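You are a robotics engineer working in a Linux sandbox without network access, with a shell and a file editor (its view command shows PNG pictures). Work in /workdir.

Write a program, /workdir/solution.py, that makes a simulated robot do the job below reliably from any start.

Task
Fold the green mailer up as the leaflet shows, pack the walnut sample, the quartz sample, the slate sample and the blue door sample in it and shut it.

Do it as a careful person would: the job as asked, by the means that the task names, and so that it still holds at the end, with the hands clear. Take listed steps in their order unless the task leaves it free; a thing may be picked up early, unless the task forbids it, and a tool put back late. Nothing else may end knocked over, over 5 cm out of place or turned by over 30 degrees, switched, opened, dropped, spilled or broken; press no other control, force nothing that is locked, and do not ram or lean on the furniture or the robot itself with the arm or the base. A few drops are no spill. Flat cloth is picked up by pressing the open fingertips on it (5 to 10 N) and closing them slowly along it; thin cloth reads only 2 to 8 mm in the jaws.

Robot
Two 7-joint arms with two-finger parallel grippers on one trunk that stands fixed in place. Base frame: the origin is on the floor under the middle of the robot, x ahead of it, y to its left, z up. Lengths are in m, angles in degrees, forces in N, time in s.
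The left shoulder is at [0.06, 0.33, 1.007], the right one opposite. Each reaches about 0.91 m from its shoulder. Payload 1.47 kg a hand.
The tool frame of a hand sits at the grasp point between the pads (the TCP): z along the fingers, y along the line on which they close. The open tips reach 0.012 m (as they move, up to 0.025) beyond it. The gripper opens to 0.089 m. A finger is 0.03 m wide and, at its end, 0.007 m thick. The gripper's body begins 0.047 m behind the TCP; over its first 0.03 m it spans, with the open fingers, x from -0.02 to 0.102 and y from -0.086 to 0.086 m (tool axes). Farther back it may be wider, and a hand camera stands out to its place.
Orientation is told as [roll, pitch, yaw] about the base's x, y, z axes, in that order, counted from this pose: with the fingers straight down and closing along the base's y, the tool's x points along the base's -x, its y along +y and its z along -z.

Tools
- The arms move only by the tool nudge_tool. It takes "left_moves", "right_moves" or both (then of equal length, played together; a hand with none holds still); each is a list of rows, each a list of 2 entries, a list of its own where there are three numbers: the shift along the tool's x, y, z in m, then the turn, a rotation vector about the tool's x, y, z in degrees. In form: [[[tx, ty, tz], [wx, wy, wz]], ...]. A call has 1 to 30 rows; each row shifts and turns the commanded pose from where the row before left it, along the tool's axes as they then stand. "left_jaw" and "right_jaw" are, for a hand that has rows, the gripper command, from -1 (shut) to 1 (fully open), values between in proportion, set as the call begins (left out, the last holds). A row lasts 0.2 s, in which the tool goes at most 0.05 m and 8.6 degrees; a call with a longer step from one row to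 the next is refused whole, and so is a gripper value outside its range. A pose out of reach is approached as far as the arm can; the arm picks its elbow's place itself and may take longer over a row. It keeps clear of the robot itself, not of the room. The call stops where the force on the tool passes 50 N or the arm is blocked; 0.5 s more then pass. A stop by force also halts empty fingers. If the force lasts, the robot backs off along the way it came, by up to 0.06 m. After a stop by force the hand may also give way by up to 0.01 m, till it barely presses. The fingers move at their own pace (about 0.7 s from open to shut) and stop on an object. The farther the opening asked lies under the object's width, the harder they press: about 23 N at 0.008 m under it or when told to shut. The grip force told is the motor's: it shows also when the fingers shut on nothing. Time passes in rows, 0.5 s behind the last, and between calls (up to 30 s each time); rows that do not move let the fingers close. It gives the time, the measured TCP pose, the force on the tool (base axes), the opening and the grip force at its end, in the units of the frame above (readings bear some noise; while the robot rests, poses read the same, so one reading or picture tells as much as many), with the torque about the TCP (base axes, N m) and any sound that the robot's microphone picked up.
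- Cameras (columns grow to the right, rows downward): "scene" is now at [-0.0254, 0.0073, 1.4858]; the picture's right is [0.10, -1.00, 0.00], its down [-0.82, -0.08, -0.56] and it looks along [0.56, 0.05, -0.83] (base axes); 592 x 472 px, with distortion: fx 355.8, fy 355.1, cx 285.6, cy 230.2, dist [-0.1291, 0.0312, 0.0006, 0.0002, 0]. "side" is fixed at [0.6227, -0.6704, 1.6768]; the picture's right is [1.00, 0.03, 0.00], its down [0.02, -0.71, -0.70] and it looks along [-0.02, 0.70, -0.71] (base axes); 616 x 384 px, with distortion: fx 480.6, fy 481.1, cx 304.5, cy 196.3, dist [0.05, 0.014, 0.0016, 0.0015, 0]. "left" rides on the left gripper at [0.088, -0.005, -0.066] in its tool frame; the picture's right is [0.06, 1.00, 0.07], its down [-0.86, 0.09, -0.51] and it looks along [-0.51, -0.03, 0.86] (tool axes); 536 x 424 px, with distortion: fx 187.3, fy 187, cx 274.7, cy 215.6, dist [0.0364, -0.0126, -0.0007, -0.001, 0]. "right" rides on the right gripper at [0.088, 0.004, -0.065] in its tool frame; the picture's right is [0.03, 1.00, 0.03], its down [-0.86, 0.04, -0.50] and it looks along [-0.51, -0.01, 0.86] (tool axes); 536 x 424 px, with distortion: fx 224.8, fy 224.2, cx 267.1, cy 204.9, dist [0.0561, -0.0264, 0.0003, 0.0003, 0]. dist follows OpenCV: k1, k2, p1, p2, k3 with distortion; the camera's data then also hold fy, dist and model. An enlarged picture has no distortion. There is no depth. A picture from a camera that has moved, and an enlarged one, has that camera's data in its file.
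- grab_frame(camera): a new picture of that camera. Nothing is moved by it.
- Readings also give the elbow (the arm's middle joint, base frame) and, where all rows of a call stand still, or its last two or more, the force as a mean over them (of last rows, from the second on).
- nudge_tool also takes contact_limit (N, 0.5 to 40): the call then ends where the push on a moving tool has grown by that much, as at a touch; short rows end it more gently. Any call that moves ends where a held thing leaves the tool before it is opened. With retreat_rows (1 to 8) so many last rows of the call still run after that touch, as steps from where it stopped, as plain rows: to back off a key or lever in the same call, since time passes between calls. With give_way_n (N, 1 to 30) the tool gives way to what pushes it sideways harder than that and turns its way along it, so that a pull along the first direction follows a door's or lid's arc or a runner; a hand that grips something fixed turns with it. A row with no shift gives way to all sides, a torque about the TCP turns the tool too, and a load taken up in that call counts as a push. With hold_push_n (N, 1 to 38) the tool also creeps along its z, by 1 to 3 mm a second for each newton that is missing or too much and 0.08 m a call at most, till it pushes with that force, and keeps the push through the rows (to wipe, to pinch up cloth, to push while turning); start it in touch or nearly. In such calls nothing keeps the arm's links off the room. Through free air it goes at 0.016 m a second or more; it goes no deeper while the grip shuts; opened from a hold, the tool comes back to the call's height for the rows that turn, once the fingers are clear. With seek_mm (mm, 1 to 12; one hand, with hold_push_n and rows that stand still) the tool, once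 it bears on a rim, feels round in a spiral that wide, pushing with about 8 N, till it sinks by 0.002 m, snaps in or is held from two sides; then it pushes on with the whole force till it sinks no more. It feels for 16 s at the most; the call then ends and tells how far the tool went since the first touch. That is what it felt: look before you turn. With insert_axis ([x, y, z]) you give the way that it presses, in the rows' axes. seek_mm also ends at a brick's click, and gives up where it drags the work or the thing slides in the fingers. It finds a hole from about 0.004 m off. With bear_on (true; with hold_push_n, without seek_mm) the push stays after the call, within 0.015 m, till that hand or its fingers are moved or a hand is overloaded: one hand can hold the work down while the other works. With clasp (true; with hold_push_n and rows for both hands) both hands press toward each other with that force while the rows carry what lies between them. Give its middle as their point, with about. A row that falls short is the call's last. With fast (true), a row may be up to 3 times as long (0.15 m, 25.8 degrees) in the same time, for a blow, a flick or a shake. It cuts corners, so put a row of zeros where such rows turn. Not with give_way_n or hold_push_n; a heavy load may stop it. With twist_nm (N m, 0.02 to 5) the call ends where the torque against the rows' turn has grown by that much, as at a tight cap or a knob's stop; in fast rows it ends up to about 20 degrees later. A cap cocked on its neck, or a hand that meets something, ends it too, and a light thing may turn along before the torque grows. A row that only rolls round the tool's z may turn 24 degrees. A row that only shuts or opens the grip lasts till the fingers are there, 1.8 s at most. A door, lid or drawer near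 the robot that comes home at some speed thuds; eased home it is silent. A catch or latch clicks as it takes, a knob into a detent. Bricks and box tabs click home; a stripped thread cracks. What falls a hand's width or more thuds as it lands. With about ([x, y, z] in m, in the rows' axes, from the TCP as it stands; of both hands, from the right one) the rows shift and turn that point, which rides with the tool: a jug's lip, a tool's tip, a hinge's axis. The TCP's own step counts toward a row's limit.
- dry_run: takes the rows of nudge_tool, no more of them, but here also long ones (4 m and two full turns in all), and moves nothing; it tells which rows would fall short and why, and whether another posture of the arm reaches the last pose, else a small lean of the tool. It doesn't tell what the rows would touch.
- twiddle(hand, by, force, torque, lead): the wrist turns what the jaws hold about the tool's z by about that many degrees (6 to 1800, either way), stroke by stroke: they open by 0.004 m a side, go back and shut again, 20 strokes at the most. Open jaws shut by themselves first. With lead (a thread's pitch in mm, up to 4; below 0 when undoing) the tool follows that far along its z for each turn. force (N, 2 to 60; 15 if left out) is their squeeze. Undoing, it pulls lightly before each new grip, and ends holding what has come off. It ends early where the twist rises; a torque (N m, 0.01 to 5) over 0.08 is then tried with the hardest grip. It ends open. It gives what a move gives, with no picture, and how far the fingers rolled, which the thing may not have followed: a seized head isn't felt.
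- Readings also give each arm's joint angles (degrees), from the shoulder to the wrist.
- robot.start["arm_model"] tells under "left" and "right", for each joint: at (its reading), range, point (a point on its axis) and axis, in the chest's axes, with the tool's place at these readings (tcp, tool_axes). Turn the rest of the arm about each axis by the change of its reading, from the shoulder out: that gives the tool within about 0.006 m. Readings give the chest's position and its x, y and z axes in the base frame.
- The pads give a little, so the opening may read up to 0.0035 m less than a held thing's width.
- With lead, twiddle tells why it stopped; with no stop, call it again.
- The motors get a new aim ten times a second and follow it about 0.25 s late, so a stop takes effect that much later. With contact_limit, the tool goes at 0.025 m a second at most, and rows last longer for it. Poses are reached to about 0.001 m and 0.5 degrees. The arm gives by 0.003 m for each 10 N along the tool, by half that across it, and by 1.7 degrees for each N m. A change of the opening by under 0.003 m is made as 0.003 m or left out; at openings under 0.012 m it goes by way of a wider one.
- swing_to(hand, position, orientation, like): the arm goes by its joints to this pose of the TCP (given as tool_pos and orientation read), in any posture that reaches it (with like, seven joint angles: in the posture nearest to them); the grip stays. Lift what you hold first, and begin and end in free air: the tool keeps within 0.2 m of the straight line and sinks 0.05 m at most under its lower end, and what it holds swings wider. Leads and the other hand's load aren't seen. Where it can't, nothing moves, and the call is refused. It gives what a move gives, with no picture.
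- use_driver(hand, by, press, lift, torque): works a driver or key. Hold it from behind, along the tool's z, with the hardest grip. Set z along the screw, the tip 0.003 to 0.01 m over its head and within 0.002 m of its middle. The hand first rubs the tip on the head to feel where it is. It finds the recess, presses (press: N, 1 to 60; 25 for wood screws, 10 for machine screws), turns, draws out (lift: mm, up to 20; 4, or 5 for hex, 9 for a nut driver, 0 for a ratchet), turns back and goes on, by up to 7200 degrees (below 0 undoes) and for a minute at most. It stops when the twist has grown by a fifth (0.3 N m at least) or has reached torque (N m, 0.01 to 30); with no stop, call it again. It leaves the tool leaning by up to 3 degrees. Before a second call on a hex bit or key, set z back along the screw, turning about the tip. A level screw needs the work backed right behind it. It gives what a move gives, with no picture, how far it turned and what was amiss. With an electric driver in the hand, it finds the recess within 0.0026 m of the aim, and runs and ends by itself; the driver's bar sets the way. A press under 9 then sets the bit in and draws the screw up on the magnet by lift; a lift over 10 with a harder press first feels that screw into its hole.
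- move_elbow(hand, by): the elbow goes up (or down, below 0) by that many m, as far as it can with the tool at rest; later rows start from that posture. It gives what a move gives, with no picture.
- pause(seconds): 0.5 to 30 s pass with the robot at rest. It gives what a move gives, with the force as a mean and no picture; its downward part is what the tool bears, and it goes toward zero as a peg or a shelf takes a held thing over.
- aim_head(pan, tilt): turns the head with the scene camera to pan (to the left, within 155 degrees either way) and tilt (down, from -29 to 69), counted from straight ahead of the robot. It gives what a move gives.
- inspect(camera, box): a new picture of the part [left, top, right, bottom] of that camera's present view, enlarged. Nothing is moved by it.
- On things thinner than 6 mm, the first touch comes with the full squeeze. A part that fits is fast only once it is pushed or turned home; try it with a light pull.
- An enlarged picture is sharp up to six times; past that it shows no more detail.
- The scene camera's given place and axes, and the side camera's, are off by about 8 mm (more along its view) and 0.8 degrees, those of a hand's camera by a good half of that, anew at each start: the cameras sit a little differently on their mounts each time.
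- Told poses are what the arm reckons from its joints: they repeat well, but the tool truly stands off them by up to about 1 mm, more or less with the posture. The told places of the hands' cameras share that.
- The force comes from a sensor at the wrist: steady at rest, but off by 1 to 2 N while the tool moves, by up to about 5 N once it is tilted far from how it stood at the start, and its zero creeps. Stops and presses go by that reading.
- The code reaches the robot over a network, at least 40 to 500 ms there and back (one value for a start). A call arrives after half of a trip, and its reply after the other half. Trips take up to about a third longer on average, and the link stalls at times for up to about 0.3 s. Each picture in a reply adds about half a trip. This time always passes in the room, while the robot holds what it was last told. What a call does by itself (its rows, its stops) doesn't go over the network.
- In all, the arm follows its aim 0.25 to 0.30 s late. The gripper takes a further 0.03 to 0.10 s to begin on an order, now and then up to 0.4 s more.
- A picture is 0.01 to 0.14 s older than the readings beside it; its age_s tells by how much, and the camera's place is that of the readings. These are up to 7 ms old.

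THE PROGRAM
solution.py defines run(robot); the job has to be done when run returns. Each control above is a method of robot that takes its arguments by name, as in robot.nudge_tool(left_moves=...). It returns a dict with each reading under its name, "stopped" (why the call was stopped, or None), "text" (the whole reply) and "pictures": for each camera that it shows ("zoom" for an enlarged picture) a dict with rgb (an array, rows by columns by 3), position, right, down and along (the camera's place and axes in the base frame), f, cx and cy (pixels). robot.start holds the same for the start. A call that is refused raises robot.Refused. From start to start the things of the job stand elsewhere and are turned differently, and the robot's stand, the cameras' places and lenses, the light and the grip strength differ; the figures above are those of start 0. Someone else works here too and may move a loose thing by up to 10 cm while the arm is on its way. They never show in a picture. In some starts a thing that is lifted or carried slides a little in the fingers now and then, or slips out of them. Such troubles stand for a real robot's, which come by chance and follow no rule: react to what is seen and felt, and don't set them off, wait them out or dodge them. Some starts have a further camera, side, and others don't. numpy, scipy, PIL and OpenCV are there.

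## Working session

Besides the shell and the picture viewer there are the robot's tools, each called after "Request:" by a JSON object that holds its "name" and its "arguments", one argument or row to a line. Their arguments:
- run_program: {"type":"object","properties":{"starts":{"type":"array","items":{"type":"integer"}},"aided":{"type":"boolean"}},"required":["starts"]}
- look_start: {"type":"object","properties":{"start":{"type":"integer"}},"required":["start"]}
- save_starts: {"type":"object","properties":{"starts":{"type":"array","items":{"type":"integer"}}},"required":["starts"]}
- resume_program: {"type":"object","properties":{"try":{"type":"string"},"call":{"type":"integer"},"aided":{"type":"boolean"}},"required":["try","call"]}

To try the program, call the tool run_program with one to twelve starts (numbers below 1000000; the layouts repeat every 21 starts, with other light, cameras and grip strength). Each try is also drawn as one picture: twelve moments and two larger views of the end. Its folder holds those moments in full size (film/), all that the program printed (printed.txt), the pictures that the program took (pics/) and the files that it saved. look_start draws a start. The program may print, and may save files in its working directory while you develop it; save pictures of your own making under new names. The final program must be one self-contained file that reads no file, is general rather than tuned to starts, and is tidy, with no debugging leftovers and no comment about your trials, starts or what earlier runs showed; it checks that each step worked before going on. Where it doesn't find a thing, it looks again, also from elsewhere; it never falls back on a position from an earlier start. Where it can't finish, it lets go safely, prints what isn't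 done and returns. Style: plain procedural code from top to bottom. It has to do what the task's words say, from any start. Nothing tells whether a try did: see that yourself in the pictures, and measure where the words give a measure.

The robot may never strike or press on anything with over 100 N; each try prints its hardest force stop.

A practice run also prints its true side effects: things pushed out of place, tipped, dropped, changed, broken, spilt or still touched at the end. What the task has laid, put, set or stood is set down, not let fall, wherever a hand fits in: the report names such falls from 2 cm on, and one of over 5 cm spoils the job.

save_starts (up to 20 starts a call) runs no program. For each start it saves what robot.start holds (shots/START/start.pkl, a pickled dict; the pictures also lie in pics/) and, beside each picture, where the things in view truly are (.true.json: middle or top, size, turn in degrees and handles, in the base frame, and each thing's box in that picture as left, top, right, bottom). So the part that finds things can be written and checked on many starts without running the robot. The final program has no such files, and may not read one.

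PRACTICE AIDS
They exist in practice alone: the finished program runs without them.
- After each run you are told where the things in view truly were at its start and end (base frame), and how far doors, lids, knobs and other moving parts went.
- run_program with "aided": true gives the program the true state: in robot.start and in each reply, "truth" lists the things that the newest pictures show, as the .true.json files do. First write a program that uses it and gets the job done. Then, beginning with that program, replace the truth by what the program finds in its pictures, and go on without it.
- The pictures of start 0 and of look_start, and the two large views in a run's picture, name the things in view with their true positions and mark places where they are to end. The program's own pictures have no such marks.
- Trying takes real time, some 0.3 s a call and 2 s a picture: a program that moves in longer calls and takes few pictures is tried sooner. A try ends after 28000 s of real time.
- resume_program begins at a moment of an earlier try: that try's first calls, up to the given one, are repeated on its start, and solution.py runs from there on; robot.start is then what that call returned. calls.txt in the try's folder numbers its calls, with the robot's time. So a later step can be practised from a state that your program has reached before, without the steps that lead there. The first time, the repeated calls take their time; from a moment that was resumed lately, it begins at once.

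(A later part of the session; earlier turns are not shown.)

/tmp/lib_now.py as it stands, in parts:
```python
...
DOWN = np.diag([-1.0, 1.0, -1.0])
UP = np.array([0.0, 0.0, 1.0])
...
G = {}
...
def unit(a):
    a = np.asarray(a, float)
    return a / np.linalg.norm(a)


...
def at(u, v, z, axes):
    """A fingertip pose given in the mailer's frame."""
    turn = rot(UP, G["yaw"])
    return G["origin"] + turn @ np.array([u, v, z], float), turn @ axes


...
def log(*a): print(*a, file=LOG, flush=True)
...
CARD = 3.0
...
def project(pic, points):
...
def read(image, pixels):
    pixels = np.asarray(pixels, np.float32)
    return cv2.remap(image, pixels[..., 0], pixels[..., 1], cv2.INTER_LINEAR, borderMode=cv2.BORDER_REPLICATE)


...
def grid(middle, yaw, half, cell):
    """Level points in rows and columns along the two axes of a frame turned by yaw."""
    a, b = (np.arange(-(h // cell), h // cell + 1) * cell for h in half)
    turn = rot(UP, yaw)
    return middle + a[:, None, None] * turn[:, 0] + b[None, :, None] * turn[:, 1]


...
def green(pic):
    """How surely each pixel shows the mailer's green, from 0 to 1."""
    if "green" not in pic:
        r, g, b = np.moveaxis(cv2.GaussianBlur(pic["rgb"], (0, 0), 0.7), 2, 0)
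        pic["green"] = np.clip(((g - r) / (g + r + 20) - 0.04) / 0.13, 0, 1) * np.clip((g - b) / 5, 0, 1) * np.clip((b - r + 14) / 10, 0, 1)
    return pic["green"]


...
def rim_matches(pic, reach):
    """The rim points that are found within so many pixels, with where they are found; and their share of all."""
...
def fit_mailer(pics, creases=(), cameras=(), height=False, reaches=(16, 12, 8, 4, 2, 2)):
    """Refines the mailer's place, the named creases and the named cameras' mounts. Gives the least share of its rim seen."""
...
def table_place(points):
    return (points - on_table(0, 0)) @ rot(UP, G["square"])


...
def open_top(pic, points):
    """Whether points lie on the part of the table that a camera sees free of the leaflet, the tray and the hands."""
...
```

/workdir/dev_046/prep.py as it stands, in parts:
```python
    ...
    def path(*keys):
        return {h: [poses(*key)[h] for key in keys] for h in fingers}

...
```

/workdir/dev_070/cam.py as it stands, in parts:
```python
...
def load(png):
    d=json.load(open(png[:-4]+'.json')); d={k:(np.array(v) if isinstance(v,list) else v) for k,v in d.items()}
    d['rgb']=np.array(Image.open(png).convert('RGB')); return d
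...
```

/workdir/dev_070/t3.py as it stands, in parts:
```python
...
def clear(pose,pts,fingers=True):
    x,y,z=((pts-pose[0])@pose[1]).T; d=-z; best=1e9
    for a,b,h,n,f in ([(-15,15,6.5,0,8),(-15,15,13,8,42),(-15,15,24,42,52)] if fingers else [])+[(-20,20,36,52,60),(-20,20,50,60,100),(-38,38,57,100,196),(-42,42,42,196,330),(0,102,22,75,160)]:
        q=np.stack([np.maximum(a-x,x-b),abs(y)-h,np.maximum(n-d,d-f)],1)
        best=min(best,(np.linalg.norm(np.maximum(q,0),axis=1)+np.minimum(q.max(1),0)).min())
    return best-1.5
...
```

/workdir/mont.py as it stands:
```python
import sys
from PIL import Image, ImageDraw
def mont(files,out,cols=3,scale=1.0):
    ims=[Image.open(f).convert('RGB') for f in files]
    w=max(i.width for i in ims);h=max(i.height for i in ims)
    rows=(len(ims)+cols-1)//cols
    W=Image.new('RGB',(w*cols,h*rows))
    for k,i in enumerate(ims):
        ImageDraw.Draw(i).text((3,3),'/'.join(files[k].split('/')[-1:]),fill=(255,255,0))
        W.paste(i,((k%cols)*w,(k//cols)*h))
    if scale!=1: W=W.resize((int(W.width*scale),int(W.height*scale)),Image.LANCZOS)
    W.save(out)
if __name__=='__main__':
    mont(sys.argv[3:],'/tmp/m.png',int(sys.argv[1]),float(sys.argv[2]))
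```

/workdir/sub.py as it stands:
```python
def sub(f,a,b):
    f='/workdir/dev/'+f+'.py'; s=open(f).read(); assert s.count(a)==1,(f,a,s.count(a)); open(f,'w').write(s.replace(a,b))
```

```bash
cd /workdir; grep -v cage runs/079_start406/log.txt | grep -v '^   q' | cut -c1-130 | sed -n '/== pack/,$p' | head -90; grep -n "def pack" -A62 dev/fold.py | head -150
```

```text
== pack the samples 363 866.9
#367 sample scene 0.84 710,-325 -12.0 b 3,-4 0
#368 sample scene 0.24 565,-449 -36.0 q 9,4 2
#369 sample scene 0.75 727,392 39.0 w 3,4 -1
#370 sample scene 0.79 670,309 -48.0 s 3,4 0
#371 sample scene 0.37 664,333 45.0 s 9,-20 87
#372 sample scene 0.20 424,-217 -12.0 q 150,-228 -22
#375 sample scene 0.29 574,-422 54.0 q 0,-23 -88
#376 sample scene 0.38 694,393 36.0 w 36,3 2
#379 sample scene 0.26 565,-453 -33.0 q 9,8 -1
#380 sample scene 0.39 662,329 45.0 s 11,-16 87
#381 sample scene 0.85 710,-328 -12.0 b 3,-1 0
#385 sample left 0.22 587,-214 -90.0 b 126,-115 78
#386 sample left 0.70 728,396 39.0 w 2,0 -1
#387 sample left 0.24 587,-214 -87.0 b 126,-115 75
#388 sample left 0.20 546,-191 0.0 b 167,-138 -12
#393 sample right 0.82 574,-446 -33.0 q 0,1 -1
#394 sample right 0.17 464,-708 -6.0 q 110,263 -28
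#395 sample right 0.18 475,-710 -9.0 q 99,265 -25
#396 sample right 0.17 414,-640 -3.0 q 160,195 -31
#402 sample right 0.86 713,-329 -12.0 b -0,0 0
#407 locate 0.94 577,-17,744 -90.4 |-0.1,0.5,0.3,-0.1
#409 down r 34.0,28.0,10.4 e 0.0,0.0,0.0 F -0.2,0.1,1.1 w60.0 |-0.1,0.5,0.3,-0.1
#414 locate 0.93 577,-17,744 -90.4 |-0.4,0.5,0.3,0.4
inside [(np.float64(0.85), '34,26,3', 16), (np.float64(0.59), '37,24,19', 16), (np.float64(0.26), '36,7,3', 40), (np.float64(0.0),
#420 sample scene 0.24 565,-449 -36.0 q 9,4 2
#421 sample scene 0.75 727,392 39.0 w 3,4 -1
#422 sample scene 0.79 670,309 -48.0 s 3,4 0
#423 sample scene 0.38 694,389 39.0 w 36,7 -1
#424 sample scene 0.37 694,389 39.0 w 36,7 -1
#427 sample scene 0.30 574,-422 54.0 q 0,-23 -88
#428 sample scene 0.37 694,393 36.0 w 36,3 2
#429 sample scene 0.37 694,393 39.0 w 36,3 -1
#432 sample scene 0.23 564,-452 -36.0 q 10,7 2
#433 sample scene 0.40 661,329 45.0 s 12,-16 87
#434 sample scene 0.18 418,-237 -12.0 q 156,-208 -22
#438 sample left 0.22 586,-215 -90.0 b 17,163 -1
#439 sample left 0.70 728,396 39.0 w 2,0 -1
#440 sample left 0.35 713,395 39.0 w 17,1 -1
#445 sample right 0.81 574,-445 -33.0 q -0,-0 -1
#446 sample right 0.20 475,-711 -3.0 q 99,266 -31
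#447 sample right 0.21 537,-670 -12.0 q 37,225 -22
#448 sample right 0.20 475,-711 -3.0 q 99,266 -31
#454 sample left 0.79 673,314 -48.0 s 0,-1 0
#462 sample scene 0.22 566,-449 -33.0 q 8,4 -1
#463 sample scene 0.75 726,391 39.0 w 4,5 -1
#464 sample scene 0.78 600,309 -54.0 s 4,4 -1
#465 sample scene 0.35 694,389 39.0 w 36,7 -1
#468 sample scene 0.30 574,-422 54.0 q 0,-23 -88
#469 sample scene 0.37 694,393 36.0 w 36,3 2
#472 sample scene 0.27 565,-453 -33.0 q 9,8 -1
#473 sample scene 0.36 719,394 45.0 w 11,2 -7
#477 sample left 0.22 587,-215 -90.0 b 16,163 -1
#478 sample left 0.70 728,396 39.0 w 2,0 -1
#479 sample left 0.24 586,-215 -90.0 b 17,163 -1
#480 sample left 0.21 546,-192 3.0 b 57,140 86
#485 sample right 0.83 574,-445 -33.0 q 0,0 -1
#486 sample right 0.19 477,-709 -12.0 q 97,264 -22
#487 sample right 0.20 475,-711 0.0 q 99,266 -34
#488 sample right 0.18 877,-249 84.0 b -274,197 5
#494 sample left 0.79 603,313 -54.0 s 1,-0 -1
#500 locate 0.94 577,-17,744 -90.4 |-0.1,0.7,0.3,-0.1
#502 down l -35.1,27.6,10.3 e 0.0,0.0,0.0 F -0.2,-0.8,0.2 w60.0 |-0.1,0.7,0.3,-0.1
#507 locate 0.94 577,-17,744 -90.4 |0.0,0.4,0.3,0.4
inside [(np.float64(0.87), '-35,26,3', 16), (np.float64(0.85), '37,26,3', 16), (np.float64(0.67), '-38,22,19', 16), (np.float64(0.
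#513 sample scene 0.22 566,-449 -33.0 q 8,4 -1
#514 sample scene 0.75 727,392 39.0 w 3,4 -1
#515 sample scene 0.38 694,389 39.0 w 36,7 -1
#516 sample scene 0.20 424,-217 -12.0 b 179,162 -78
#519 sample scene 0.28 574,-422 54.0 q 0,-23 -88
#520 sample scene 0.38 694,393 36.0 w 36,3 2
#521 sample scene 0.20 432,-231 -15.0 b 171,176 -75
#524 sample scene 0.27 565,-453 -33.0 q 9,8 -1
#525 sample scene 0.72 723,388 39.0 w 7,8 -1
#526 sample scene 0.35 719,394 45.0 w 11,2 -7
#530 sample left 0.23 587,-214 -87.0 b 16,159 -3
#531 sample left 0.69 728,395 39.0 w 2,1 -1
#532 sample left 0.50 602,17 87.0 s 2,-0 2
#537 sample right 0.82 574,-445 -33.0 q 0,-0 -1
#538 sample right 0.20 475,-710 0.0 q 99,265 -34
#539 sample right 0.17 877,-249 84.0 b -274,194 6
#540 sample right 0.15 871,-561 -6.0 q -297,116 -28
#546 sample left 0.71 730,396 39.0 w -0,0 -1
#551 locate 0.94 576,-17,744 -90.5 |-0.6,0.8,0.3,0.0
#553 down l 34.9,-19.4,6.0 e 0.0,0.0,0.0 F 0.1,0.0,0.8 w60.0 |-0.5,0.8,0.3,-0.0
#558 locate 0.94 576,-18,744 -90.3 |-0.6,0.7,0.3,0.3
inside [(np.float64(0.91), '35,-19,3', 16), (np.float64(0.87), '-35,26,3', 16), (np.float64(0.86), '37,26,3', 16), (np.float64(0.8
#564 sample scene 0.23 565,-449 -36.0 q 9,4 2
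#565 sample scene 0.20 424,-217 -12.0 w 133,163 -78
#566 sample scene 0.17 859,-235 84.0 b -256,179 6
409:def pack():
410-    """Fetches samples until four are in the tray."""
411-    misses = 0
412-    rest(*HANDS)
413-    if "packed" in G:
414-        tidy_tray("right")
415-    G.setdefault("packed", [])
416-    for _ in range(12):
417-        samples = find_samples(4 - len(G["packed"])) if len(G["packed"]) < 4 else find_samples(1, (0, 25, -25), SURE)
418-        if not samples or not at_spot():
419-            break
420-        first = np.argmin([np.linalg.norm(place - G["origin"]) for place, _ in samples])
421-        hand = fetch(samples.pop(first), samples, free_slot(G["packed"]), misses)
422-        misses = 0 if hand else misses + 1
423-        if hand:
424-            tidy_tray(hand)
425-    return len(G["packed"]) >= 4 and not samples
426-
427-
428-# ---------------------------------------------------------------- shutting
429-
430-def crease_tuck():
431-    """Takes the tuck by its side edge and turns it far over."""
432-    def pinch(angle, out=0.0):
433-        turn, shift = panel_pose("tuck", {**G["folds"], "tuck": angle})
434-        axes = rot([1, 0, 0], angle) @ sided("left", 70)
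435-        return at(*(turn @ [-66, 236, CARD / 2] + shift - out * axes[:, 2]), axes)
436-
437-    first = G["folds"].get("tuck", 0)
438-    pinch_front("right", 30, 10)
439-    go({"right": steady("right", 30, 10, press=7), "left": [at(-260, 0, 200, sided("left", 40)), pinch(first, 110), pinch(first)]}, jaws={"left": 44})
440-    go({"left": pinch(first)}, jaws={"left": 0})
441-    note("tuck", "left")
442-    if opening("left") < 1.5:
443-        raise Hindered("the tuck isn't between the pads")
444-    go({"left": [pinch(a) for a in np.linspace(first, 120, 21)]}, wait=12)
445-    note("T120", *HANDS); J("left")
446-    go({"left": [pinch(a) for a in range(114, 65, -8)]})
447-    go({"left": pinch(66)}, jaws={"left": 30})
448-    move({"left": pinch(66, 110)})
449-    go({"left": [pinch(66, 120), pinch(33, 120), pinch(0, 120)]})
450-    leave_front("right", 30, 10)
451-    G["folds"]["tuck"] = 66
452-    locate("lid", "tuck")
453-    return G["folds"]["tuck"] > 50
454-
455-
456-def crease_wing(hand):
457-    """Sweeps a wing far in, so that it springs back to square."""
458-    s, holder, wing = SIDE[hand], OTHER[hand], hand + " wing"
459-    pinch_front(holder, 30, 10)
460-    go({holder: steady(holder, 30, 10, press=7),
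461-        hand: [at(s * 230, 0, 150, sided(hand, 60)), at(s * 190, 90, 120, sided(hand, 70)), behind_wing(hand, 0, 25)]}, jaws={hand: 0})
462-    go({hand: [behind_wing(hand, a) for a in range(0, 151, 15)] + [behind_wing(hand, 150, 0, 86)]}, step=10, wait=35)
463-    note(wing, *HANDS)
464-    go({hand: [behind_wing(hand, a) for a in (130, 110, 90, 70)] + [at(s * 190, 10, 120, sided(hand, 70)), aside(hand)]}, step=20)
465-    leave_front(holder, 30, 10)
466-    G["folds"][wing] = 86
467-    locate("lid", "tuck", wing)
468-    return G["folds"][wing] > 77
469-
470-
471-def view_lid(hand):
```

```bash
cd /workdir; grep -v cage runs/079_start406/log.txt | grep -v '^   q' | cut -c1-130 | sed -n '/^#564/,$p' | head -60; sed -n 300,408p dev/fold.py
```

```text
#564 sample scene 0.23 565,-449 -36.0 q 9,4 2
#565 sample scene 0.20 424,-217 -12.0 w 133,163 -78
#566 sample scene 0.17 859,-235 84.0 b -256,179 6
#569 sample scene 0.30 574,-422 54.0 q 0,-23 -88
#570 sample scene 0.20 491,52 78.0 s 112,-35 11
#571 sample scene 0.14 778,114 -66.0 s -175,-97 -25
#574 sample scene 0.26 564,-453 -33.0 q 10,8 -1
#575 sample scene 0.19 418,-237 -12.0 w 139,183 -78
#576 sample scene 0.18 554,-127 -6.0 w 3,73 -84
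#580 sample left 0.23 586,-216 -90.0 b 17,160 0
#581 sample left 0.22 587,-215 -90.0 b 16,159 0
#582 sample left 0.21 545,-193 3.0 w 12,139 87
#587 sample right 0.84 574,-445 -33.0 q 0,0 -1
#588 sample right 0.19 504,-684 60.0 q 70,239 86
#589 sample right 0.18 476,-708 -9.0 q 98,263 -25
== pack the samples 592 1357.1
#593 locate 0.94 576,-18,744 -90.3 |-0.7,0.7,0.3,0.3
inside [(np.float64(0.9), '35,-19,3', 16), (np.float64(0.88), '37,26,3', 16), (np.float64(0.83), '-34,26,3', 16), (np.float64(0.69
#599 sample scene 0.24 566,-449 -36.0 q 8,4 2
#600 sample scene 0.19 424,-217 -12.0 w 133,163 -78
#601 sample scene 0.17 851,-234 84.0 b -248,178 6
#604 sample scene 0.29 574,-422 54.0 q 0,-23 -88
#605 sample scene 0.20 491,53 78.0 s 112,-36 11
#606 sample scene 0.20 432,-231 -15.0 w 125,177 -75
#609 sample scene 0.27 565,-453 -33.0 q 9,8 -1
#610 sample scene 0.19 418,-237 -12.0 w 139,183 -78
#611 sample scene 0.19 554,-128 -6.0 w 3,74 -84
#615 sample left 0.22 587,-215 -87.0 b 16,159 -3
#616 sample left 0.23 587,-215 -90.0 b 16,159 0
#617 sample left 0.23 586,-216 -90.0 b 17,160 0
#622 sample right 0.84 574,-445 -33.0 q 0,0 -1
#623 sample right 0.21 475,-711 0.0 q 99,266 -34
#624 sample right 0.19 475,-711 -3.0 q 99,266 -31
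== pack the samples 627 1433.8
#628 locate 0.94 576,-18,744 -90.3 |-0.6,0.7,0.3,0.3
inside [(np.float64(0.91), '35,-19,3', 16), (np.float64(0.88), '37,26,3', 16), (np.float64(0.82), '-34,26,3', 16), (np.float64(0.6
#634 sample scene 0.24 565,-449 -36.0 q 9,4 2
#635 sample scene 0.20 424,-217 -12.0 w 133,163 -78
#636 sample scene 0.14 781,107 -66.0 s -178,-90 -25
#639 sample scene 0.29 574,-422 54.0 q 0,-23 -88
#640 sample scene 0.20 491,52 78.0 s 112,-35 11
#641 sample scene 0.20 432,-231 -12.0 w 125,177 -78
#644 sample scene 0.26 565,-453 -33.0 q 9,8 -1
#645 sample scene 0.23 404,-697 42.0 q 170,252 -76
#646 sample scene 0.20 387,-665 -18.0 q 187,220 -16
#650 sample left 0.24 586,-215 -90.0 b 17,159 0
#651 sample left 0.20 546,-191 3.0 w 11,137 87
#652 sample left 0.21 587,-244 -84.0 b 16,188 -6
#657 sample right 0.84 574,-445 -33.0 q 0,0 -1
#658 sample right 0.53 605,-66 -90.0 b -2,10 0
#659 sample right 0.14 656,45 -12.0 s -53,-28 -79
== pack the samples 662 1512.5
#663 locate 0.94 576,-18,744 -90.3 |-0.6,0.8,0.3,0.3
inside [(np.float64(0.9), '35,-19,3', 16), (np.float64(0.87), '37,26,3', 16), (np.float64(0.81), '-34,26,3', 16), (np.float64(0.68
#669 sample scene 0.24 565,-449 -36.0 q 9,4 2
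#670 sample scene 0.19 424,-217 -12.0 w 133,163 -78
#671 sample scene 0.14 783,108 -75.0 s -180,-91 -16
#674 sample scene 0.28 575,-422 54.0 q -1,-23 -88
#675 sample scene 0.20 492,53 78.0 s 111,-36 11
#676 sample scene 0.19 432,-231 -15.0 w 125,177 -75
        go({hand: [edge(1, 112, z) for z in (50, 57, 64, 74)] + [lookout]}, wait=3)
        seated = height < (63 if G["click"] else 61) and not shows_green(grab(hand), beside)
    go({hand: [at(s * 97, -18, 100, sided(hand, 0)), aside(hand)]})
    leave_front(holder, 45, 25)
    G["folds"].update(zip(creases, (89.5, 94, 85.4) if seated else (40, 50, 66)))
    if seated:
        G["folds"].update({hand + " front ear": 89.5, hand + " back ear": 89.5}, front=89, back=89)
    locate()
    return seated


# ---------------------------------------------------------------- packing

def look_inside(hand):
    """The samples seen in the tray, each as its place in the mailer's frame and points on its top."""
    reach(hand, at(-SIDE[hand] * 10, -25, 245, sided(hand, 0)))
    go({hand: G["aim"][hand]}, jaws={hand: 89}, wait=1)
    pic = zoom(hand, grid(G["origin"], G["yaw"], (100, 50), 50).reshape(-1, 3), 30)
    blocks, packed = [], []
    for size, z, trust in ((SAMPLE, CARD, 1), (SAMPLE, CARD + SAMPLE[2], 0.96), (ON_EDGE, CARD, 0.7)):
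        blocks += [(trust * score, place, yaw, size) for score, place, yaw in find_blocks(pic, G["origin"] + z * UP, 85, 1, 4, size, in_tray)]
    for score, place, yaw, size in sorted(blocks, key=lambda block: -block[0]):
        if score > CLEAR and all(np.linalg.norm((local(place) - other)[:2]) > 30 for other, _ in packed):
            packed.append((local(place), grid(local(place) + size[2] * UP, yaw - G["yaw"], (size[0] / 2, size[1] / 2), 2).reshape(-1, 3)))
    keep("inside", [pic]); log("inside", [(round(b[0], 2), fmt(local(b[1])), b[3][2]) for b in sorted(blocks, key=lambda b: -b[0])[:6]], len(packed))
    upper = [place for place, _ in packed if place[2] > 10]
    return packed + [(place, top) for place, top in G["packed"] if place[2] < 10 and any(np.linalg.norm((place - other)[:2]) <= 30 for other in upper)]


def in_tray(_, points):
    u, v, _ = ((points - G["origin"]) @ rot(UP, G["yaw"])).T
    return (abs(u) < 84) & (abs(v) < 44)


def free_slot(packed):
    """Where the next sample goes: on the floor if there is room for it and the fingers, else on another sample."""
    tops = np.vstack([top for _, top in packed] + [np.zeros((0, 3))])
    for v in (26, -20, -23):
        for u in (35, -35, 37, -37):
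            along, across, _ = abs(tops - [u, v, 0]).T
            if not ((along < 37) & (across < 22)).any():
                return np.array([u, v, CARD])
    piles = [(tops[(abs(tops - place)[:, :2] < [30, 19]).all(1), 2].max(), np.hypot(*place[:2]), *place[:2]) for place, _ in packed]
    z, _, u, v = min(piles)
    return np.array([np.clip(u, -42, 42), np.clip(v, -10, 24), z])


def fetch(sample, others, slot, attempt):
    """Carries a sample low over the table to the tray's side and over its wall to a slot. Gives the hand, if it was taken."""
    hand = "left" if sample[0][1] > folding_spot()[1] else "right"
    s, width, pitch = SIDE[hand], SAMPLE[0], 18 * (slot[1] > -15)
    choices = [grip for grip in grips(sample, [hand], [width], [pitch], obstacles(others)) if grip[0] < 150]
    if not choices or attempt % 3 == 2:
        put_aside(sample, others, attempt // 3)
        return None
    taken = pick(sample, hand, choices[0][2], pitch, width)
    if not taken:
        rest(hand)
        return None
    side = at(s * 325, 0, 0, DOWN)[0]
    way = route(hand, *taken, side, pitch, width, obstacles(others))
    (bearing, first), (_, last) = wrist_turn(hand, way[-1]), wrist_turn(hand, (side, tool(G["yaw"] + 270)))
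    headings = -s * (bearing + np.linspace(first, max(wrap(last + 90) - 90, -160), 4))
    if move({hand: way + [grip_pose(side + CARRY * UP, tool(heading, pitch), width) for heading in headings]}):
        move({hand: shifted(hand, [0, 0, 100])})
        rest(hand)
        return None
    locate()
    keys = (s * 250, -10, CARRY), (s * 175, -18, 30), (s * 165, -18, 72), (slot[0], -18, 72), (slot[0], slot[1] - 2, 68), (*slot[:2], slot[2] + 40), slot
    way = [grip_pose(at(*key, DOWN)[0], tool(G["yaw"] + 270, pitch), width) for key in keys]
    if not move({hand: way[:-1]}, wait=1):
        height = lower(hand, way[-1])
        note("down", hand)
        if height > 22 and opening(hand) > width - 5:
            lay_down(hand, headings[-1], side, pitch, width, way[-2::-1])
            return hand
        release(hand, width + 4)
    u, v, z = local(G["aim"][hand][0])
    clear = min(v, -22) if abs(u) < 260 else v
    go({hand: [(at(*key, DOWN)[0], G["aim"][hand][1]) for key in ((u, v, max(z + 10, 75)), (u, clear, 110), (u, clear - 20, 260))]})
    return hand


def pull_inward(hand, place, top):
    """Draws a sample that lies where the tuck or a wing has to go away from the wall. False if there was no need."""
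    shift = np.array([max(0, -78 - top[:, 0].min()) - max(0, top[:, 0].max() - 78), max(0, -40 - top[:, 1].min()), 0])
    if abs(shift).max() < 5:
        return False
    axes = tool(270, 18 * (place[1] > -15))
    spot = np.array([np.clip(place[0], -65, 65), np.clip(place[1], -30, 28), top[0, 2] + lowest(axes)])
    reach(hand, at(0, -40, 260, axes))
    go({hand: [at(spot[0], -22, 110, axes), at(*spot[:2], 75, axes), at(*spot + 15 * UP, axes)]}, jaws={hand: 0}, wait=1)
    if move({hand: at(*spot - 8 * UP, axes)}, step=4, contact_limit=3):
        go({hand: [shifted(hand, [0, 0, -3]), shifted(hand, rot(UP, G["yaw"]) @ (1.4 * shift) - 3 * UP)]}, step=5, wait=1)
    go({hand: [shifted(hand, [0, 0, 50]), at(spot[0], -22, 110, axes), at(0, -40, 260, axes)]})
    return True


def tidy_tray(hand):
    """Looks into the tray and draws the samples in it clear of the walls."""
    for _ in range(4):
        rest(hand)
        locate()
        G["packed"] = look_inside(hand)
        if not any(pull_inward(hand, *block) for block in G["packed"]):
            break
    rest(hand)
```

```bash
cd /tmp && cat > t406.py <<'E'
from lib_now import *
import pickle
ims=[]
for n in (587,564):
    d=pickle.load(open(f'/workdir/runs/079_start406/{n:04d}_sample.pkl','rb'))
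    G.update(d['G']); p=d['pics'][0]; ims.append(cv2.resize(p['rgb'],(500,400)))
    pts=np.array([[574,-445,744.]])
    print(open_top(p,pts),G['mirages'],table_place(pts),G['ends'],G['aim'],p['place'])
    sight=unit(pts[0]-p['place']); pt,ax=G['aim']['right']
    print(np.linalg.norm(np.cross(sight,pt-25*ax[:,2]-p['place'])))
import glob
cv2.imwrite('/tmp/m.png',np.hstack(ims)[...,::-1])
E
python3 t406.py; ls /workdir/runs/079_start406/pics | grep right.png | head -5
```

```text
[False] [] [[ 186.3 -423.2   -0.2]] (np.float64(-708.0), np.float64(592.0)) {'left': (array([340., 520., 987.]), array([[ 0.3,  0.9,  0. ],
       [ 0.9, -0.3,  0. ],
       [ 0. ,  0. , -1. ]])), 'right': (array([ 600. , -250. , 1034.2]), array([[ 0.9,  0. ,  0.3],
       [ 0. , -1. ,  0. ],
       [ 0.3,  0. , -0.9]]))} [ 654.4 -244.4 1148.2]
58.98516930451148
[ True] [] [[ 186.3 -423.2   -0.2]] (np.float64(-708.0), np.float64(592.0)) {'left': (array([340., 520., 987.]), array([[ 0.3,  0.9,  0. ],
       [ 0.9, -0.3,  0. ],
       [ 0. ,  0. , -1. ]])), 'right': (array([ 340.9, -519.9,  987.2]), array([[ 0.3, -0.9,  0. ],
       [-0.9, -0.3,  0. ],
       [-0. , -0. , -1. ]]))} [ -18.2    0.2 1494.1]
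218.42180113192882
000_right.png
016_right.png
059_right.png
111_right.png
156_right.png
```

View /tmp/m.png

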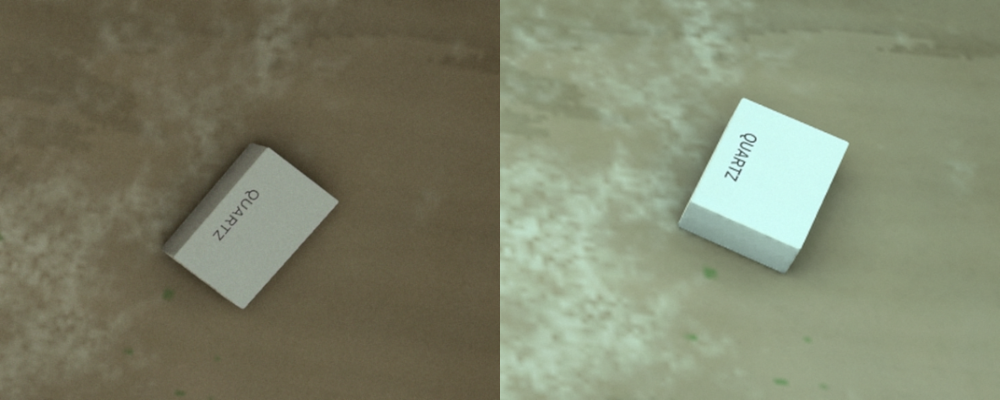

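```bash
cd /tmp && cat > tcol2.py <<'E'
from lib_now import *
import pickle,glob,os,re
M={};Q={}
for f in sorted(glob.glob('/workdir/runs/*/*_calibrate.pkl')):
    st=f.split('/')[3].split('_')[1]
    if all((st,n) in M for n in ('scene','left','right')): continue
    d=pickle.load(open(f,'rb')); G.update(d['G'])
    for p in d['pics']:
        p['rgb']=p['rgb'].astype(np.float32)
        M[st,p['name']]=np.median(read(p['rgb'],project(p,grid(at(0,50,3,DOWN)[0],G['yaw'],(70,120),10))).reshape(-1,3),0)
for lg in sorted(glob.glob('/workdir/runs/*/log.txt')):
    st=lg.split('/')[3].split('_')[1]
    for l in open(lg):
        m=re.match(r'#(\d+) sample (\w+) (\S+) \S+ \S+ q (-?\d+),(-?\d+)',l)
        if m and (st,m[2]) not in Q and abs(int(m[4]))+abs(int(m[5]))<20:
            f=os.path.dirname(lg)+f'/{int(m[1]):04d}_sample.pkl'
            if not os.path.exists(f): continue
            d=pickle.load(open(f,'rb')); G.update(d['G']); p=d['pics'][0]; p['rgb']=p['rgb'].astype(np.float32)
            t=d['truth']['quartz sample']; pts=grid(1000*np.array(t['centre'])+8*UP,t['yaw'],(20,12),4)
            Q[st,m[2]]=np.median(read(p['rgb'],project(p,pts)).reshape(-1,3),0), read(green(p),project(p,pts)).mean()
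np.set_printoptions(precision=2)
R=[]
for k in Q:
    if k in M:
        m,q=M[k]/M[k][1],Q[k][0]/Q[k][0][1]
        if Q[k][0].max()<240: R.append([m[0],m[2],q[0],q[2]])
        if Q[k][1]>0.02: print(k,M[k],Q[k])
R=np.array(R); print(len(R)); print(np.corrcoef(R.T)); np.set_printoptions(precision=3)
print(R.mean(0),np.log(R).std(0)); N=R[:,2:]/R[:,:2]*[0.62,0.76]; print(N.mean(0),N.std(0),N.min(0),N.max(0), R.min(0))
E
python3 tcol2.py; grep -n "green(" /workdir/dev/{see,prep,fold}.py | cut -c1-170
```

```text
('start406', 'scene') [ 98.41 180.21 133.97] (array([206.14, 249.57, 243.34], dtype=float32), np.float32(0.37991074))
('start408', 'scene') [ 91.97 185.63 127.25] (array([213.03, 234.42, 212.  ], dtype=float32), np.float32(0.04510401))
('start408', 'left') [ 85.22 173.12 117.85] (array([195.  , 213.39, 192.57], dtype=float32), np.float32(0.02427625))
('start409', 'left') [ 75.09 144.97 113.01] (array([197.31, 219.15, 217.93], dtype=float32), np.float32(0.020608546))
50
[[1.   0.38 0.64 0.29]
 [0.38 1.   0.18 0.72]
 [0.64 0.18 1.   0.38]
 [0.29 0.72 0.38 1.  ]]
[0.624 0.759 1.012 0.976] [0.087 0.069 0.049 0.048]
[1.01 0.98] [0.068 0.048] [0.905 0.881] [1.151 1.143] [0.492 0.648 0.9   0.902]
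/workdir/dev/see.py:59:def green(pic):
/workdir/dev/see.py:67:def shows_green(pic, points):
/workdir/dev/see.py:68:    keep("green", [pic]); log("green", read(green(pic), project(pic, points[None])).mean().round(2), project(pic, points).mean(0))
/workdir/dev/see.py:69:    return read(green(pic), project(pic, points[None])).mean() > 0.4
/workdir/dev/see.py:93:    seen = (read(green(pic), pixels) * shown(pic, pixels)).astype(np.float32)
/workdir/dev/see.py:154:    level = read(green(pic), line) if keep.any() else line[..., 0]
/workdir/dev/see.py:224:    usable = shown(pic, ahead) & (read(green(pic), ahead) + read(green(pic), behind) < 0.5)
/workdir/dev/see.py:310:        bare = read(green(pic), project(pic, tops)).mean(1) < 0.3
/workdir/dev/fold.py:221:        G["folds"][ear] = 0 if shows_green(pic, unfolded) else 80
/workdir/dev/fold.py:295:    seated = not shows_green(grab(hand), beside)
/workdir/dev/fold.py:301:        seated = height < (63 if G["click"] else 61) and not shows_green(grab(hand), beside)
```

```bash
cd /workdir; ls runs/079_start406/pics | grep -E "(left|right).png" | head -6; python3 mont.py 2 1 runs/079_start406/pics/059_right.png $(ls runs/079_start406/pics/0[45]*_left.png | head -1)
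```

```text
000_left.png
000_right.png
016_right.png
046_left.png
059_right.png
099_left.png
```

View /tmp/m.png

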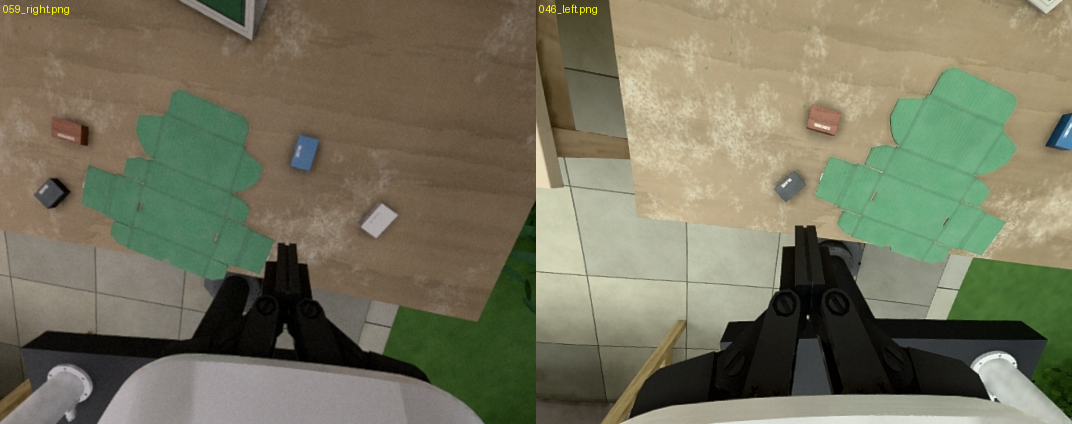

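```bash
cd /workdir; python3 - <<'E'
from sub import sub
sub('prep','[(25, 60)] if hand == pic["name"]','[(10, 25), (45, 40)] if hand == pic["name"]')
sub('see','''        r, g, b = np.moveaxis(cv2.GaussianBlur(pic["rgb"], (0, 0), 0.7), 2, 0)
        pic["green"]''','''        r, g, b = np.moveaxis(cv2.GaussianBlur(pic["rgb"], (0, 0), 0.7) * G["gains"].get(pic["name"], 1), 2, 0)
        pic["green"]''')
sub('see','''def shows_green(pic, points):''','''def balance(pic):
    """Sets the gains that take out a camera's colour cast. Part of the flat blank's departure from plain green is its own."""
    colour = np.median(read(pic["rgb"], project(pic, grid(at(0, 50, CARD, DOWN)[0], G["yaw"], (60, 100), 10))), (0, 1)) + 1
    G["gains"][pic["name"]] = np.clip((GREEN / (colour / colour[1])) ** 0.6, 0.85, 1.18).astype(np.float32)


def shows_green(pic, points):''')
sub('see','''    _, G["yaw"], G["origin"] = max(found, key=lambda f: f[0])
''','''    _, G["yaw"], G["origin"] = max(found, key=lambda f: f[0])
    if not G["folds"]:
        balance(pic)
''')
sub('prep','''        fit_mailer(pics[-1:], reaches=(30, 24, 16, 12, 8))
''','''        fit_mailer(pics[-1:], reaches=(30, 24, 16, 12, 8))
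        for pic in pics:
            balance(pic)
''')
sub('core','lens={}, folds={}','lens={}, gains={}, folds={}')
sub('model','SAMPLE = (60, 40, 16)\n','GREEN = np.array([0.62, 1, 0.76])\nSAMPLE = (60, 40, 16)\n')
E
sed -n '/^def begin/,$p' dev/core.py
./mk.sh model see prep fold main; cp /tmp/lib_now.py /tmp/lib_old.py; cp solution.py /tmp/lib_now.py
cd /tmp; cat > tbal.py <<'E'
from lib_now import *
import pickle,glob,os,sys
from multiprocessing import Pool
def one(dr):
    gains={}; out=[]
    for f in sorted(glob.glob(dr+'/*.pkl')):
        tag=f.split('_')[-1][:-4]
        if tag not in('calibrate','locate'): continue
        d=pickle.load(open(f,'rb')); G.clear(); G.update(d['G'])
        for p in d['pics']:
            p['rgb']=p['rgb'].astype(np.float32)
            G['gains']=gains
            if tag=='calibrate': balance(p)
            b=rim_matches(dict(p),2)[4]; G['gains']={}; a=rim_matches(dict(p),2)[4]
            dd=0
            if tag=='locate':
                o=G['origin'].copy(); G['gains']=gains; fit_mailer([dict(p)],reaches=(4,2,2)); dd=np.linalg.norm(o-G['origin'])
            out.append((a,b,dd))
    o=np.array(out)
    return f"{dr[-12:]} min {o[:,0].min():.2f}->{o[:,1].min():.2f} mean {o[:,0].mean():.2f}->{o[:,1].mean():.2f} shift {o[:,2].max():.2f}"
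with Pool(6) as P: print('\n'.join(P.map(one,sorted(glob.glob('/workdir/runs/079*'))+sorted(glob.glob('/workdir/runs/0*start20?'))[:8])))
E
python3 tbal.py; grep -n -B6 -A8 "76 nudge" /workdir/runs/079_start303/log.txt | cut -c1-220
```

```text
def begin(robot):
    G.clear()
    G.update(robot=robot, reply=robot.start, lens={}, gains={}, folds={}, click=False, mirages=[], holder=None, origin=np.array([550.0, 0.0, 740.0]), yaw=-90.0)
    G["mount"] = {name: np.zeros(6) for name in ("scene", *HANDS)}
    G["aim"] = {h: measured(h) for h in HANDS}
079_start303 min 0.06->0.06 mean 0.93->0.93 shift 1.09
079_start309 min 0.60->0.64 mean 0.93->0.94 shift 1.06
079_start400 min 0.87->0.88 mean 0.94->0.95 shift 0.50
079_start401 min 0.89->0.90 mean 0.96->0.96 shift 0.99
079_start402 min 0.58->0.57 mean 0.94->0.94 shift 1.64
079_start403 min 0.65->0.67 mean 0.92->0.93 shift 0.87
079_start404 min 0.90->0.89 mean 0.96->0.96 shift 1.12
079_start405 min 0.05->0.90 mean 0.35->0.96 shift 0.00
079_start406 min 0.88->0.88 mean 0.94->0.94 shift 0.09
079_start407 min 0.56->0.58 mean 0.95->0.95 shift 1.09
079_start408 min 0.88->0.81 mean 0.94->0.95 shift 1.81
079_start409 min 0.66->0.58 mean 0.94->0.94 shift 1.22
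069_start200 min 0.69->0.68 mean 0.93->0.94 shift 0.81
069_start201 min 0.54->0.54 mean 0.93->0.94 shift 2.04
069_start202 min 0.82->0.83 mean 0.94->0.95 shift 0.14
069_start203 min 0.67->0.65 mean 0.93->0.93 shift 1.42
069_start204 min 0.60->0.67 mean 0.93->0.94 shift 0.88
069_start205 min 0.46->0.58 mean 0.94->0.94 shift 3.57
069_start206 min 0.73->0.73 mean 0.93->0.93 shift 1.32
069_start207 min 0.41->0.38 mean 0.93->0.93 shift 1.39
23-#66 cage l 149.7,-72.2,0.2 e -0.3,-0.2,2.7 F 2.3,0.6,6.4 r -93.5,221.3,0.2 e -0.5,0.3,2.7 F 0.7,0.9,3.9 |0.9,0.0,0.8,-0.2
24-#67 cage l 160.5,-4.5,-0.0 e -0.4,-0.5,2.5 F 1.3,-3.5,8.0 r -82.7,287.8,-0.0 e -0.6,-1.1,2.5 F 0.0,-3.2,5.5 |10.3,60.4,0.8,1.0
25-#71 locate 1.00 601,116,735 159.3 |1.6,0.4,0.8,-0.3
26-#71 stroke 4 490,40,735 -80.5 18,14 0.0
27-#74 cage l -150.1,-72.0,9.8 e -0.1,-0.0,0.6 F 0.2,0.1,0.1 r 93.0,221.4,8.3 e -0.0,0.4,0.3 F -0.0,-0.2,0.4 |1.4,0.3,0.8,-0.1
28-#75 cage l -150.0,-72.0,1.0 e -0.0,0.0,2.3 F 1.3,0.3,3.6 r 92.5,220.2,2.0 e -0.5,-0.8,4.5 F 2.0,3.7,9.9 |0.9,-0.9,0.8,-0.2
29:   [76 nudge_tool] stopped in row 5 (right hand): the force on the tool passed its limit at 50 N (the readings are from after the stop); the commanded pose is now the measured one
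30-#80 locate 0.06 445,31,735 -78.4 |-57.9,150.5,0.8,-110.6
31-#82 locate 1.00 583,118,735 171.1 |1.8,0.0,0.8,-0.1
32-#82 stroke 4 490,40,735 -80.5 45,14 0.0
33-#85 cage l -150.2,-71.9,8.6 e -0.2,0.1,-0.0 F 0.1,-0.1,0.0 r 93.4,221.1,7.6 e 0.4,0.1,-0.4 F 0.1,-0.2,0.2 |1.8,0.1,0.8,-0.2
34-#86 cage l -150.3,-71.8,0.4 e -0.3,0.2,2.3 F 1.7,-0.3,3.8 r 93.4,221.0,0.1 e 0.4,0.0,2.6 F 2.7,2.2,6.8 |0.4,-0.4,0.8,0.4
35-#88 cage l 234.1,-14.5,-3.3 e 1.0,0.1,-0.8 F -0.1,-0.0,0.2 r -122.7,125.1,0.1 e -1.0,1.8,2.4 F -0.4,4.6,8.4 |113.4,102.9,0.8,107.6
36-#92 locate 0.91 453,35,735 -80.7 |-0.7,-1.6,0.8,-0.1
37-#108 calibrate 0.90 |-0.6,-0.5,0.8,-0.2 -1.4,0.1,2.1,-0.5,-0.2,-0.3 0.7,-8.0,5.6,-0.0,0.1,0.1 -1.3,-2.2,-1.4,-0.2,-0.0,0.1
```

```bash
cd /workdir; grep -l "passed its limit" runs/0[5-7]*/log.txt | while read f; do echo $f; grep -B2 "passed its limit" $f | grep -v "^   q" | cut -c1-150; done | head -80; ls runs/070_start303; grep -n -i -E "stop|limit" runs/070_start303/calls.txt | cut -c1-200 | head; python3 - <<'E'
import glob,re,numpy as np
R=[]
for f in glob.glob('/workdir/runs/0[4-7]*/log.txt'):
    L=open(f).read().split('\n')
    for i,l in enumerate(L):
        if ' stroke ' in l:
            c=[x for x in L[i+1:i+6] if ' cage ' in x]
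            if len(c)>=2:
                m=re.findall(r' e (\S+) F (\S+)',c[1]); 
                for e,F in m: R.append([*map(float,e.split(',')),*map(float,F.split(','))])
R=np.array(R); print(len(R)); print(np.histogram(R[:,2],np.arange(-1,7,.5))); print(np.histogram(R[:,5],np.arange(-1,17,1)))
E
```

```text
runs/051_start1/log.txt
#298 lift l -100.1,-14.1,60.8 e -23.5,5.9,-1.0 F -26.6,4.7,-0.1 r 57.0,-45.0,34.9 e 12.0,6.4,8.9 F 20.2,-5.1,18.1 w3.2 F=90 Lfe=91 Lin=95 Lwg=83 Lout=
#299 top l -96.9,-12.1,57.3 e -26.9,7.9,11.3 F -33.9,-3.1,23.0 r 60.2,-44.4,32.5 e 15.2,7.0,6.5 F 23.6,-3.1,14.9 w3.2 F=90 Lfe=91 Lin=95 Lwg=85 Lout=9
   [300 nudge_tool] stopped in row 7 (left hand): the force on the tool passed its limit at 60 N (the readings are from after the stop); the commanded
HINDERED stopped in row 7 (left hand): the force on the tool passed its limit at 60 N (the readings are from after the stop); the commanded pose is no
runs/051_start13/log.txt
#254 lift l -57.9,-44.7,33.6 e -12.9,6.7,7.6 F -19.5,-4.2,18.1 w3.2 r 96.9,-12.5,60.5 e 20.4,7.5,-1.4 F 25.7,4.3,-0.7 F=90 Lbe=79 Lfe=85 Rbe=96 Rfe=12
#255 top l -61.1,-44.4,31.8 e -16.1,7.0,5.8 F -23.1,-2.9,14.6 w3.2 r 93.8,-10.4,57.4 e 23.8,9.6,11.4 F 34.0,-3.4,22.4 F=90 Lbe=79 Lfe=85 Rbe=101 Rfe=1
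   [256 nudge_tool] stopped in row 6 (right hand): the force on the tool passed its limit at 51 N (the readings are from after the stop); the commande
HINDERED stopped in row 6 (right hand): the force on the tool passed its limit at 51 N (the readings are from after the stop); the commanded pose is n
runs/051_start5/log.txt
#270 lift l -97.0,-12.0,59.6 e -20.5,8.0,-2.3 F -28.4,5.2,-2.3 r 58.6,-45.8,35.7 e 13.6,5.6,9.7 F 22.5,-6.1,22.2 w3.2 F=90 Lbe=97 Lfe=138 Lin=64 Lwg=5
#271 top l -94.1,-10.0,57.4 e -24.1,10.0,11.4 F -38.5,-2.9,25.5 r 61.5,-45.4,33.4 e 16.5,6.0,7.4 F 25.9,-3.7,17.8 w3.2 F=90 Lbe=99 Lfe=157 Lin=64 Lwg=
   [272 nudge_tool] stopped in row 5 (left hand): the force on the tool passed its limit at 56 N (the readings are from after the stop); the commanded
HINDERED stopped in row 5 (left hand): the force on the tool passed its limit at 56 N (the readings are from after the stop); the commanded pose is no
runs/055_start0/log.txt
#290 top r 73.1,-19.6,55.7 e -7.2,0.4,14.6 F -2.3,-7.9,22.4 F=90 Lbe=79 Lfe=80 Rbe=96 Rfe=88 Rin=84 Rwg=5 Rout=74 Rtop=35 |1.4,1.4,0.8,0.1
#291 in r 62.6,-19.3,55.5 e -6.4,0.7,9.5 F -2.5,-4.2,13.5 F=90 Lbe=79 Lfe=80 Rbe=120 Rfe=89 Rin=84 Rwg=5 Rout=84 Rtop=36 |1.4,1.3,0.8,0.2
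   [292 nudge_tool] stopped in row 10 (right hand): the force on the tool passed its limit at 52 N (the readings are from after the stop); the command
HINDERED stopped in row 10 (right hand): the force on the tool passed its limit at 52 N (the readings are from after the stop); the commanded pose is 
runs/055_start1/log.txt
#299 top l -73.1,-17.6,58.3 e 7.1,2.4,17.2 F -1.3,-7.8,26.1 F=90 Lbe=101 Lfe=102 Lin=101 Lout=67 Ltop=18 Rfe=89 Rin=85 Rout=90 Rtop=94 |0.2,2.7,0.4,-0
#300 in l -68.6,-15.5,58.6 e 0.4,4.5,12.6 F -5.4,-1.3,16.8 F=90 Lbe=106 Lfe=105 Lin=91 Lout=67 Ltop=28 Rfe=89 Rin=85 Rout=90 Rtop=94 |0.4,3.0,0.4,0.2
   [301 nudge_tool] stopped in row 7 (left hand): the force on the tool passed its limit at 58 N (the readings are from after the stop); the commanded
HINDERED stopped in row 7 (left hand): the force on the tool passed its limit at 58 N (the readings are from after the stop); the commanded pose is no
runs/066_start100/log.txt
142 [-30.  -20.8  33.8]
150 [-30.  -16.4  29. ]
   [116 nudge_tool] stopped in row 10 (right hand): the force on the tool passed its limit at 50 N (the readings are from after the stop); the command
runs/079_start303/log.txt
#74 cage l -150.1,-72.0,9.8 e -0.1,-0.0,0.6 F 0.2,0.1,0.1 r 93.0,221.4,8.3 e -0.0,0.4,0.3 F -0.0,-0.2,0.4 |1.4,0.3,0.8,-0.1
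#75 cage l -150.0,-72.0,1.0 e -0.0,0.0,2.3 F 1.3,0.3,3.6 r 92.5,220.2,2.0 e -0.5,-0.8,4.5 F 2.0,3.7,9.9 |0.9,-0.9,0.8,-0.2
   [76 nudge_tool] stopped in row 5 (right hand): the force on the tool passed its limit at 50 N (the readings are from after the stop); the commanded
calls.txt
film
film.png
pics
printed.txt
solution.py
302
(array([  1,   7,   7,   1,   5,  12, 131, 120,  14,   3,   0,   1,   0,
         0,   0]), array([-1. , -0.5,  0. ,  0.5,  1. ,  1.5,  2. ,  2.5,  3. ,  3.5,  4. ,
        4.5,  5. ,  5.5,  6. ,  6.5]))
(array([ 2, 14,  5, 18, 58, 64, 74, 49, 16,  1,  1,  0,  0,  0,  0,  0,  0]), array([-1,  0,  1,  2,  3,  4,  5,  6,  7,  8,  9, 10, 11, 12, 13, 14, 15,
       16]))
```

```bash
cd /workdir; sed -n 70,90p runs/070_start303/calls.txt | cut -c1-220; ls runs/079_start303/film; ls runs/079_start303/pics | sed -n 1,200p | grep png | tr '\n' ' ' | cut -c1-900; python3 - <<'E'
import glob,re,numpy as np
R=[]
for f in sorted(glob.glob('/workdir/runs/0[4-7]*/log.txt')):
    L=open(f).read().split('\n')
    for i,l in enumerate(L):
        if ' stroke ' in l:
            c=[x for x in L[i+1:i+6] if ' cage ' in x]
            if len(c)>=3:
                m=re.findall(r' e (\S+) F (\S+)',c[2]); 
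                F=max(np.linalg.norm([*map(float,F.split(','))]) for e,F in m)
                if F>13: print(f[14:-8],l,round(F))
E
```

```text
70 161.8 s swing_to
71 162.3 s inspect
72 168.1 s swing_to
73 171.4 s swing_to
74 173.4 s nudge_tool
75 175.1 s nudge_tool
76 177.2 s nudge_tool
77 178.9 s nudge_tool
78 183.2 s swing_to
79 186.1 s swing_to
80 186.5 s inspect
81 187.3 s grab_frame
82 188.4 s inspect
83 193.9 s swing_to
84 196.8 s swing_to
85 198.7 s nudge_tool
86 200.5 s nudge_tool
87 202.6 s nudge_tool
88 204.3 s nudge_tool
89 208.3 s swing_to
90 210.9 s swing_to
00_0s.png
01_45s.png
02_92s.png
03_146s.png
04_231s.png
05_346s.png
06_573s.png
07_675s.png
08_805s.png
09_954s.png
10_1005s.png
11_1192s.png
000_left.png 000_right.png 000_scene.png 000_side.png 005_scene.png 006_scene.png 007_zoom.png 016_left.png 017_zoom.png 020_zoom.png 022_zoom.png 025_scene.png 026_zoom.png 027_scene.png 028_scene.png 029_zoom.png 030_zoom.png 032_zoom.png 033_zoom.png 037_right.png 038_zoom.png 051_scene.png 052_zoom.png 053_zoom.png 055_zoom.png 056_zoom.png 060_zoom.png 073_scene.png 074_zoom.png 075_zoom.png 076_zoom.png 077_zoom.png 079_zoom.png 090_zoom.png 101_zoom.png 102_scene.png 103_zoom.png 115_zoom.png 118_zoom.png 120_zoom.png 122_zoom.png 126_zoom.png 128_zoom.png 131_zoom.png 133_scene.png 134_zoom.png 155_zoom.png 173_zoom.png 183_zoom.png 203_zoom.png 216_left.png 222_zoom.png 236_right.png 242_zoom.png 262_right.png 265_right.png 272_zoom.png 288_left.png 291_left.png 297_zoom.png 301_scene.png 302_zoom.png 303_zoom.png 304_zoom.png 305_zoom.png 308_zoom.png 313_zoom.png 321_zoom.png 
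050_start18 #79 stroke 2 505,-22,745 154.5 33,53 2.4 13
050_start3 #103 stroke 3 553,-37,744 -96.0 38,62 0.0 36
050_start3 #146 stroke 3 553,-37,744 -96.0 33,62 0.0 38
```

```bash
cd /workdir; for f in runs/079*/log.txt runs/069*/log.txt; do echo $f $(grep -E "table edge|^edge" $f | cut -c1-40| tr '\n' ' '); done; python3 mont.py 2 1 runs/079_start303/pics/090_zoom.png runs/079_start303/pics/103_zoom.png
```

```text
runs/079_start303/log.txt #21 table edge 404 9.5 ends -504,796 lea edge 404.0556203940984 9.5
runs/079_start309/log.txt #21 table edge 371 13.0 ends -528,772 le edge 373.31609319737186 13.0
runs/079_start400/log.txt #21 table edge 431 13.0 ends -504,796 le edge 432.8417314493885 13.0
runs/079_start401/log.txt #21 table edge 364 2.0 ends -596,704 lea edge 363.97805640524234 2.0
runs/079_start402/log.txt #21 table edge 470 -12.5 ends -784,516 l edge 467.60632578365653 -12.0
runs/079_start403/log.txt #21 table edge 441 -14.0 ends -868,432 l edge 439.1677147866655 -13.5
runs/079_start404/log.txt #21 table edge 366 8.5 ends -632,668 lea edge 365.6223916526219 8.5
runs/079_start405/log.txt
runs/079_start406/log.txt #21 table edge 448 -7.5 ends -708,592 le edge 448.4141901078473 -8.0
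runs/079_start407/log.txt #21 table edge 404 -10.5 ends -732,568 l edge 406.10555445315555 -11.0
runs/079_start408/log.txt #21 table edge 404 9.5 ends -504,796 lea edge 402.0306901425224 9.0
runs/079_start409/log.txt #21 table edge 346 -6.5 ends -720,580 le edge 343.6376949688597 -6.5
runs/069_start200/log.txt #21 table edge 363 10.5 ends -624,676 le edge 363.3869104307945 10.5
runs/069_start201/log.txt #21 table edge 442 -3.0 ends -628,672 le edge 444.06038322390845 -3.0
runs/069_start202/log.txt #21 table edge 441 14.0 ends -564,736 le edge 443.2857724326958 14.0
runs/069_start203/log.txt #21 table edge 386 7.5 ends -544,756 lea edge 385.8791945518779 7.5
runs/069_start204/log.txt #21 table edge 371 13.0 ends -532,768 le edge 373.31609319737186 13.0
runs/069_start205/log.txt #21 table edge 373 -11.5 ends -696,604 l edge 375.5120303876867 -12.0
runs/069_start206/log.txt #21 table edge 404 9.5 ends -636,664 lea edge 404.0556203940984 9.5
runs/069_start207/log.txt #21 table edge 377 13.0 ends -656,644 le edge 377.4213096285454 12.5
```

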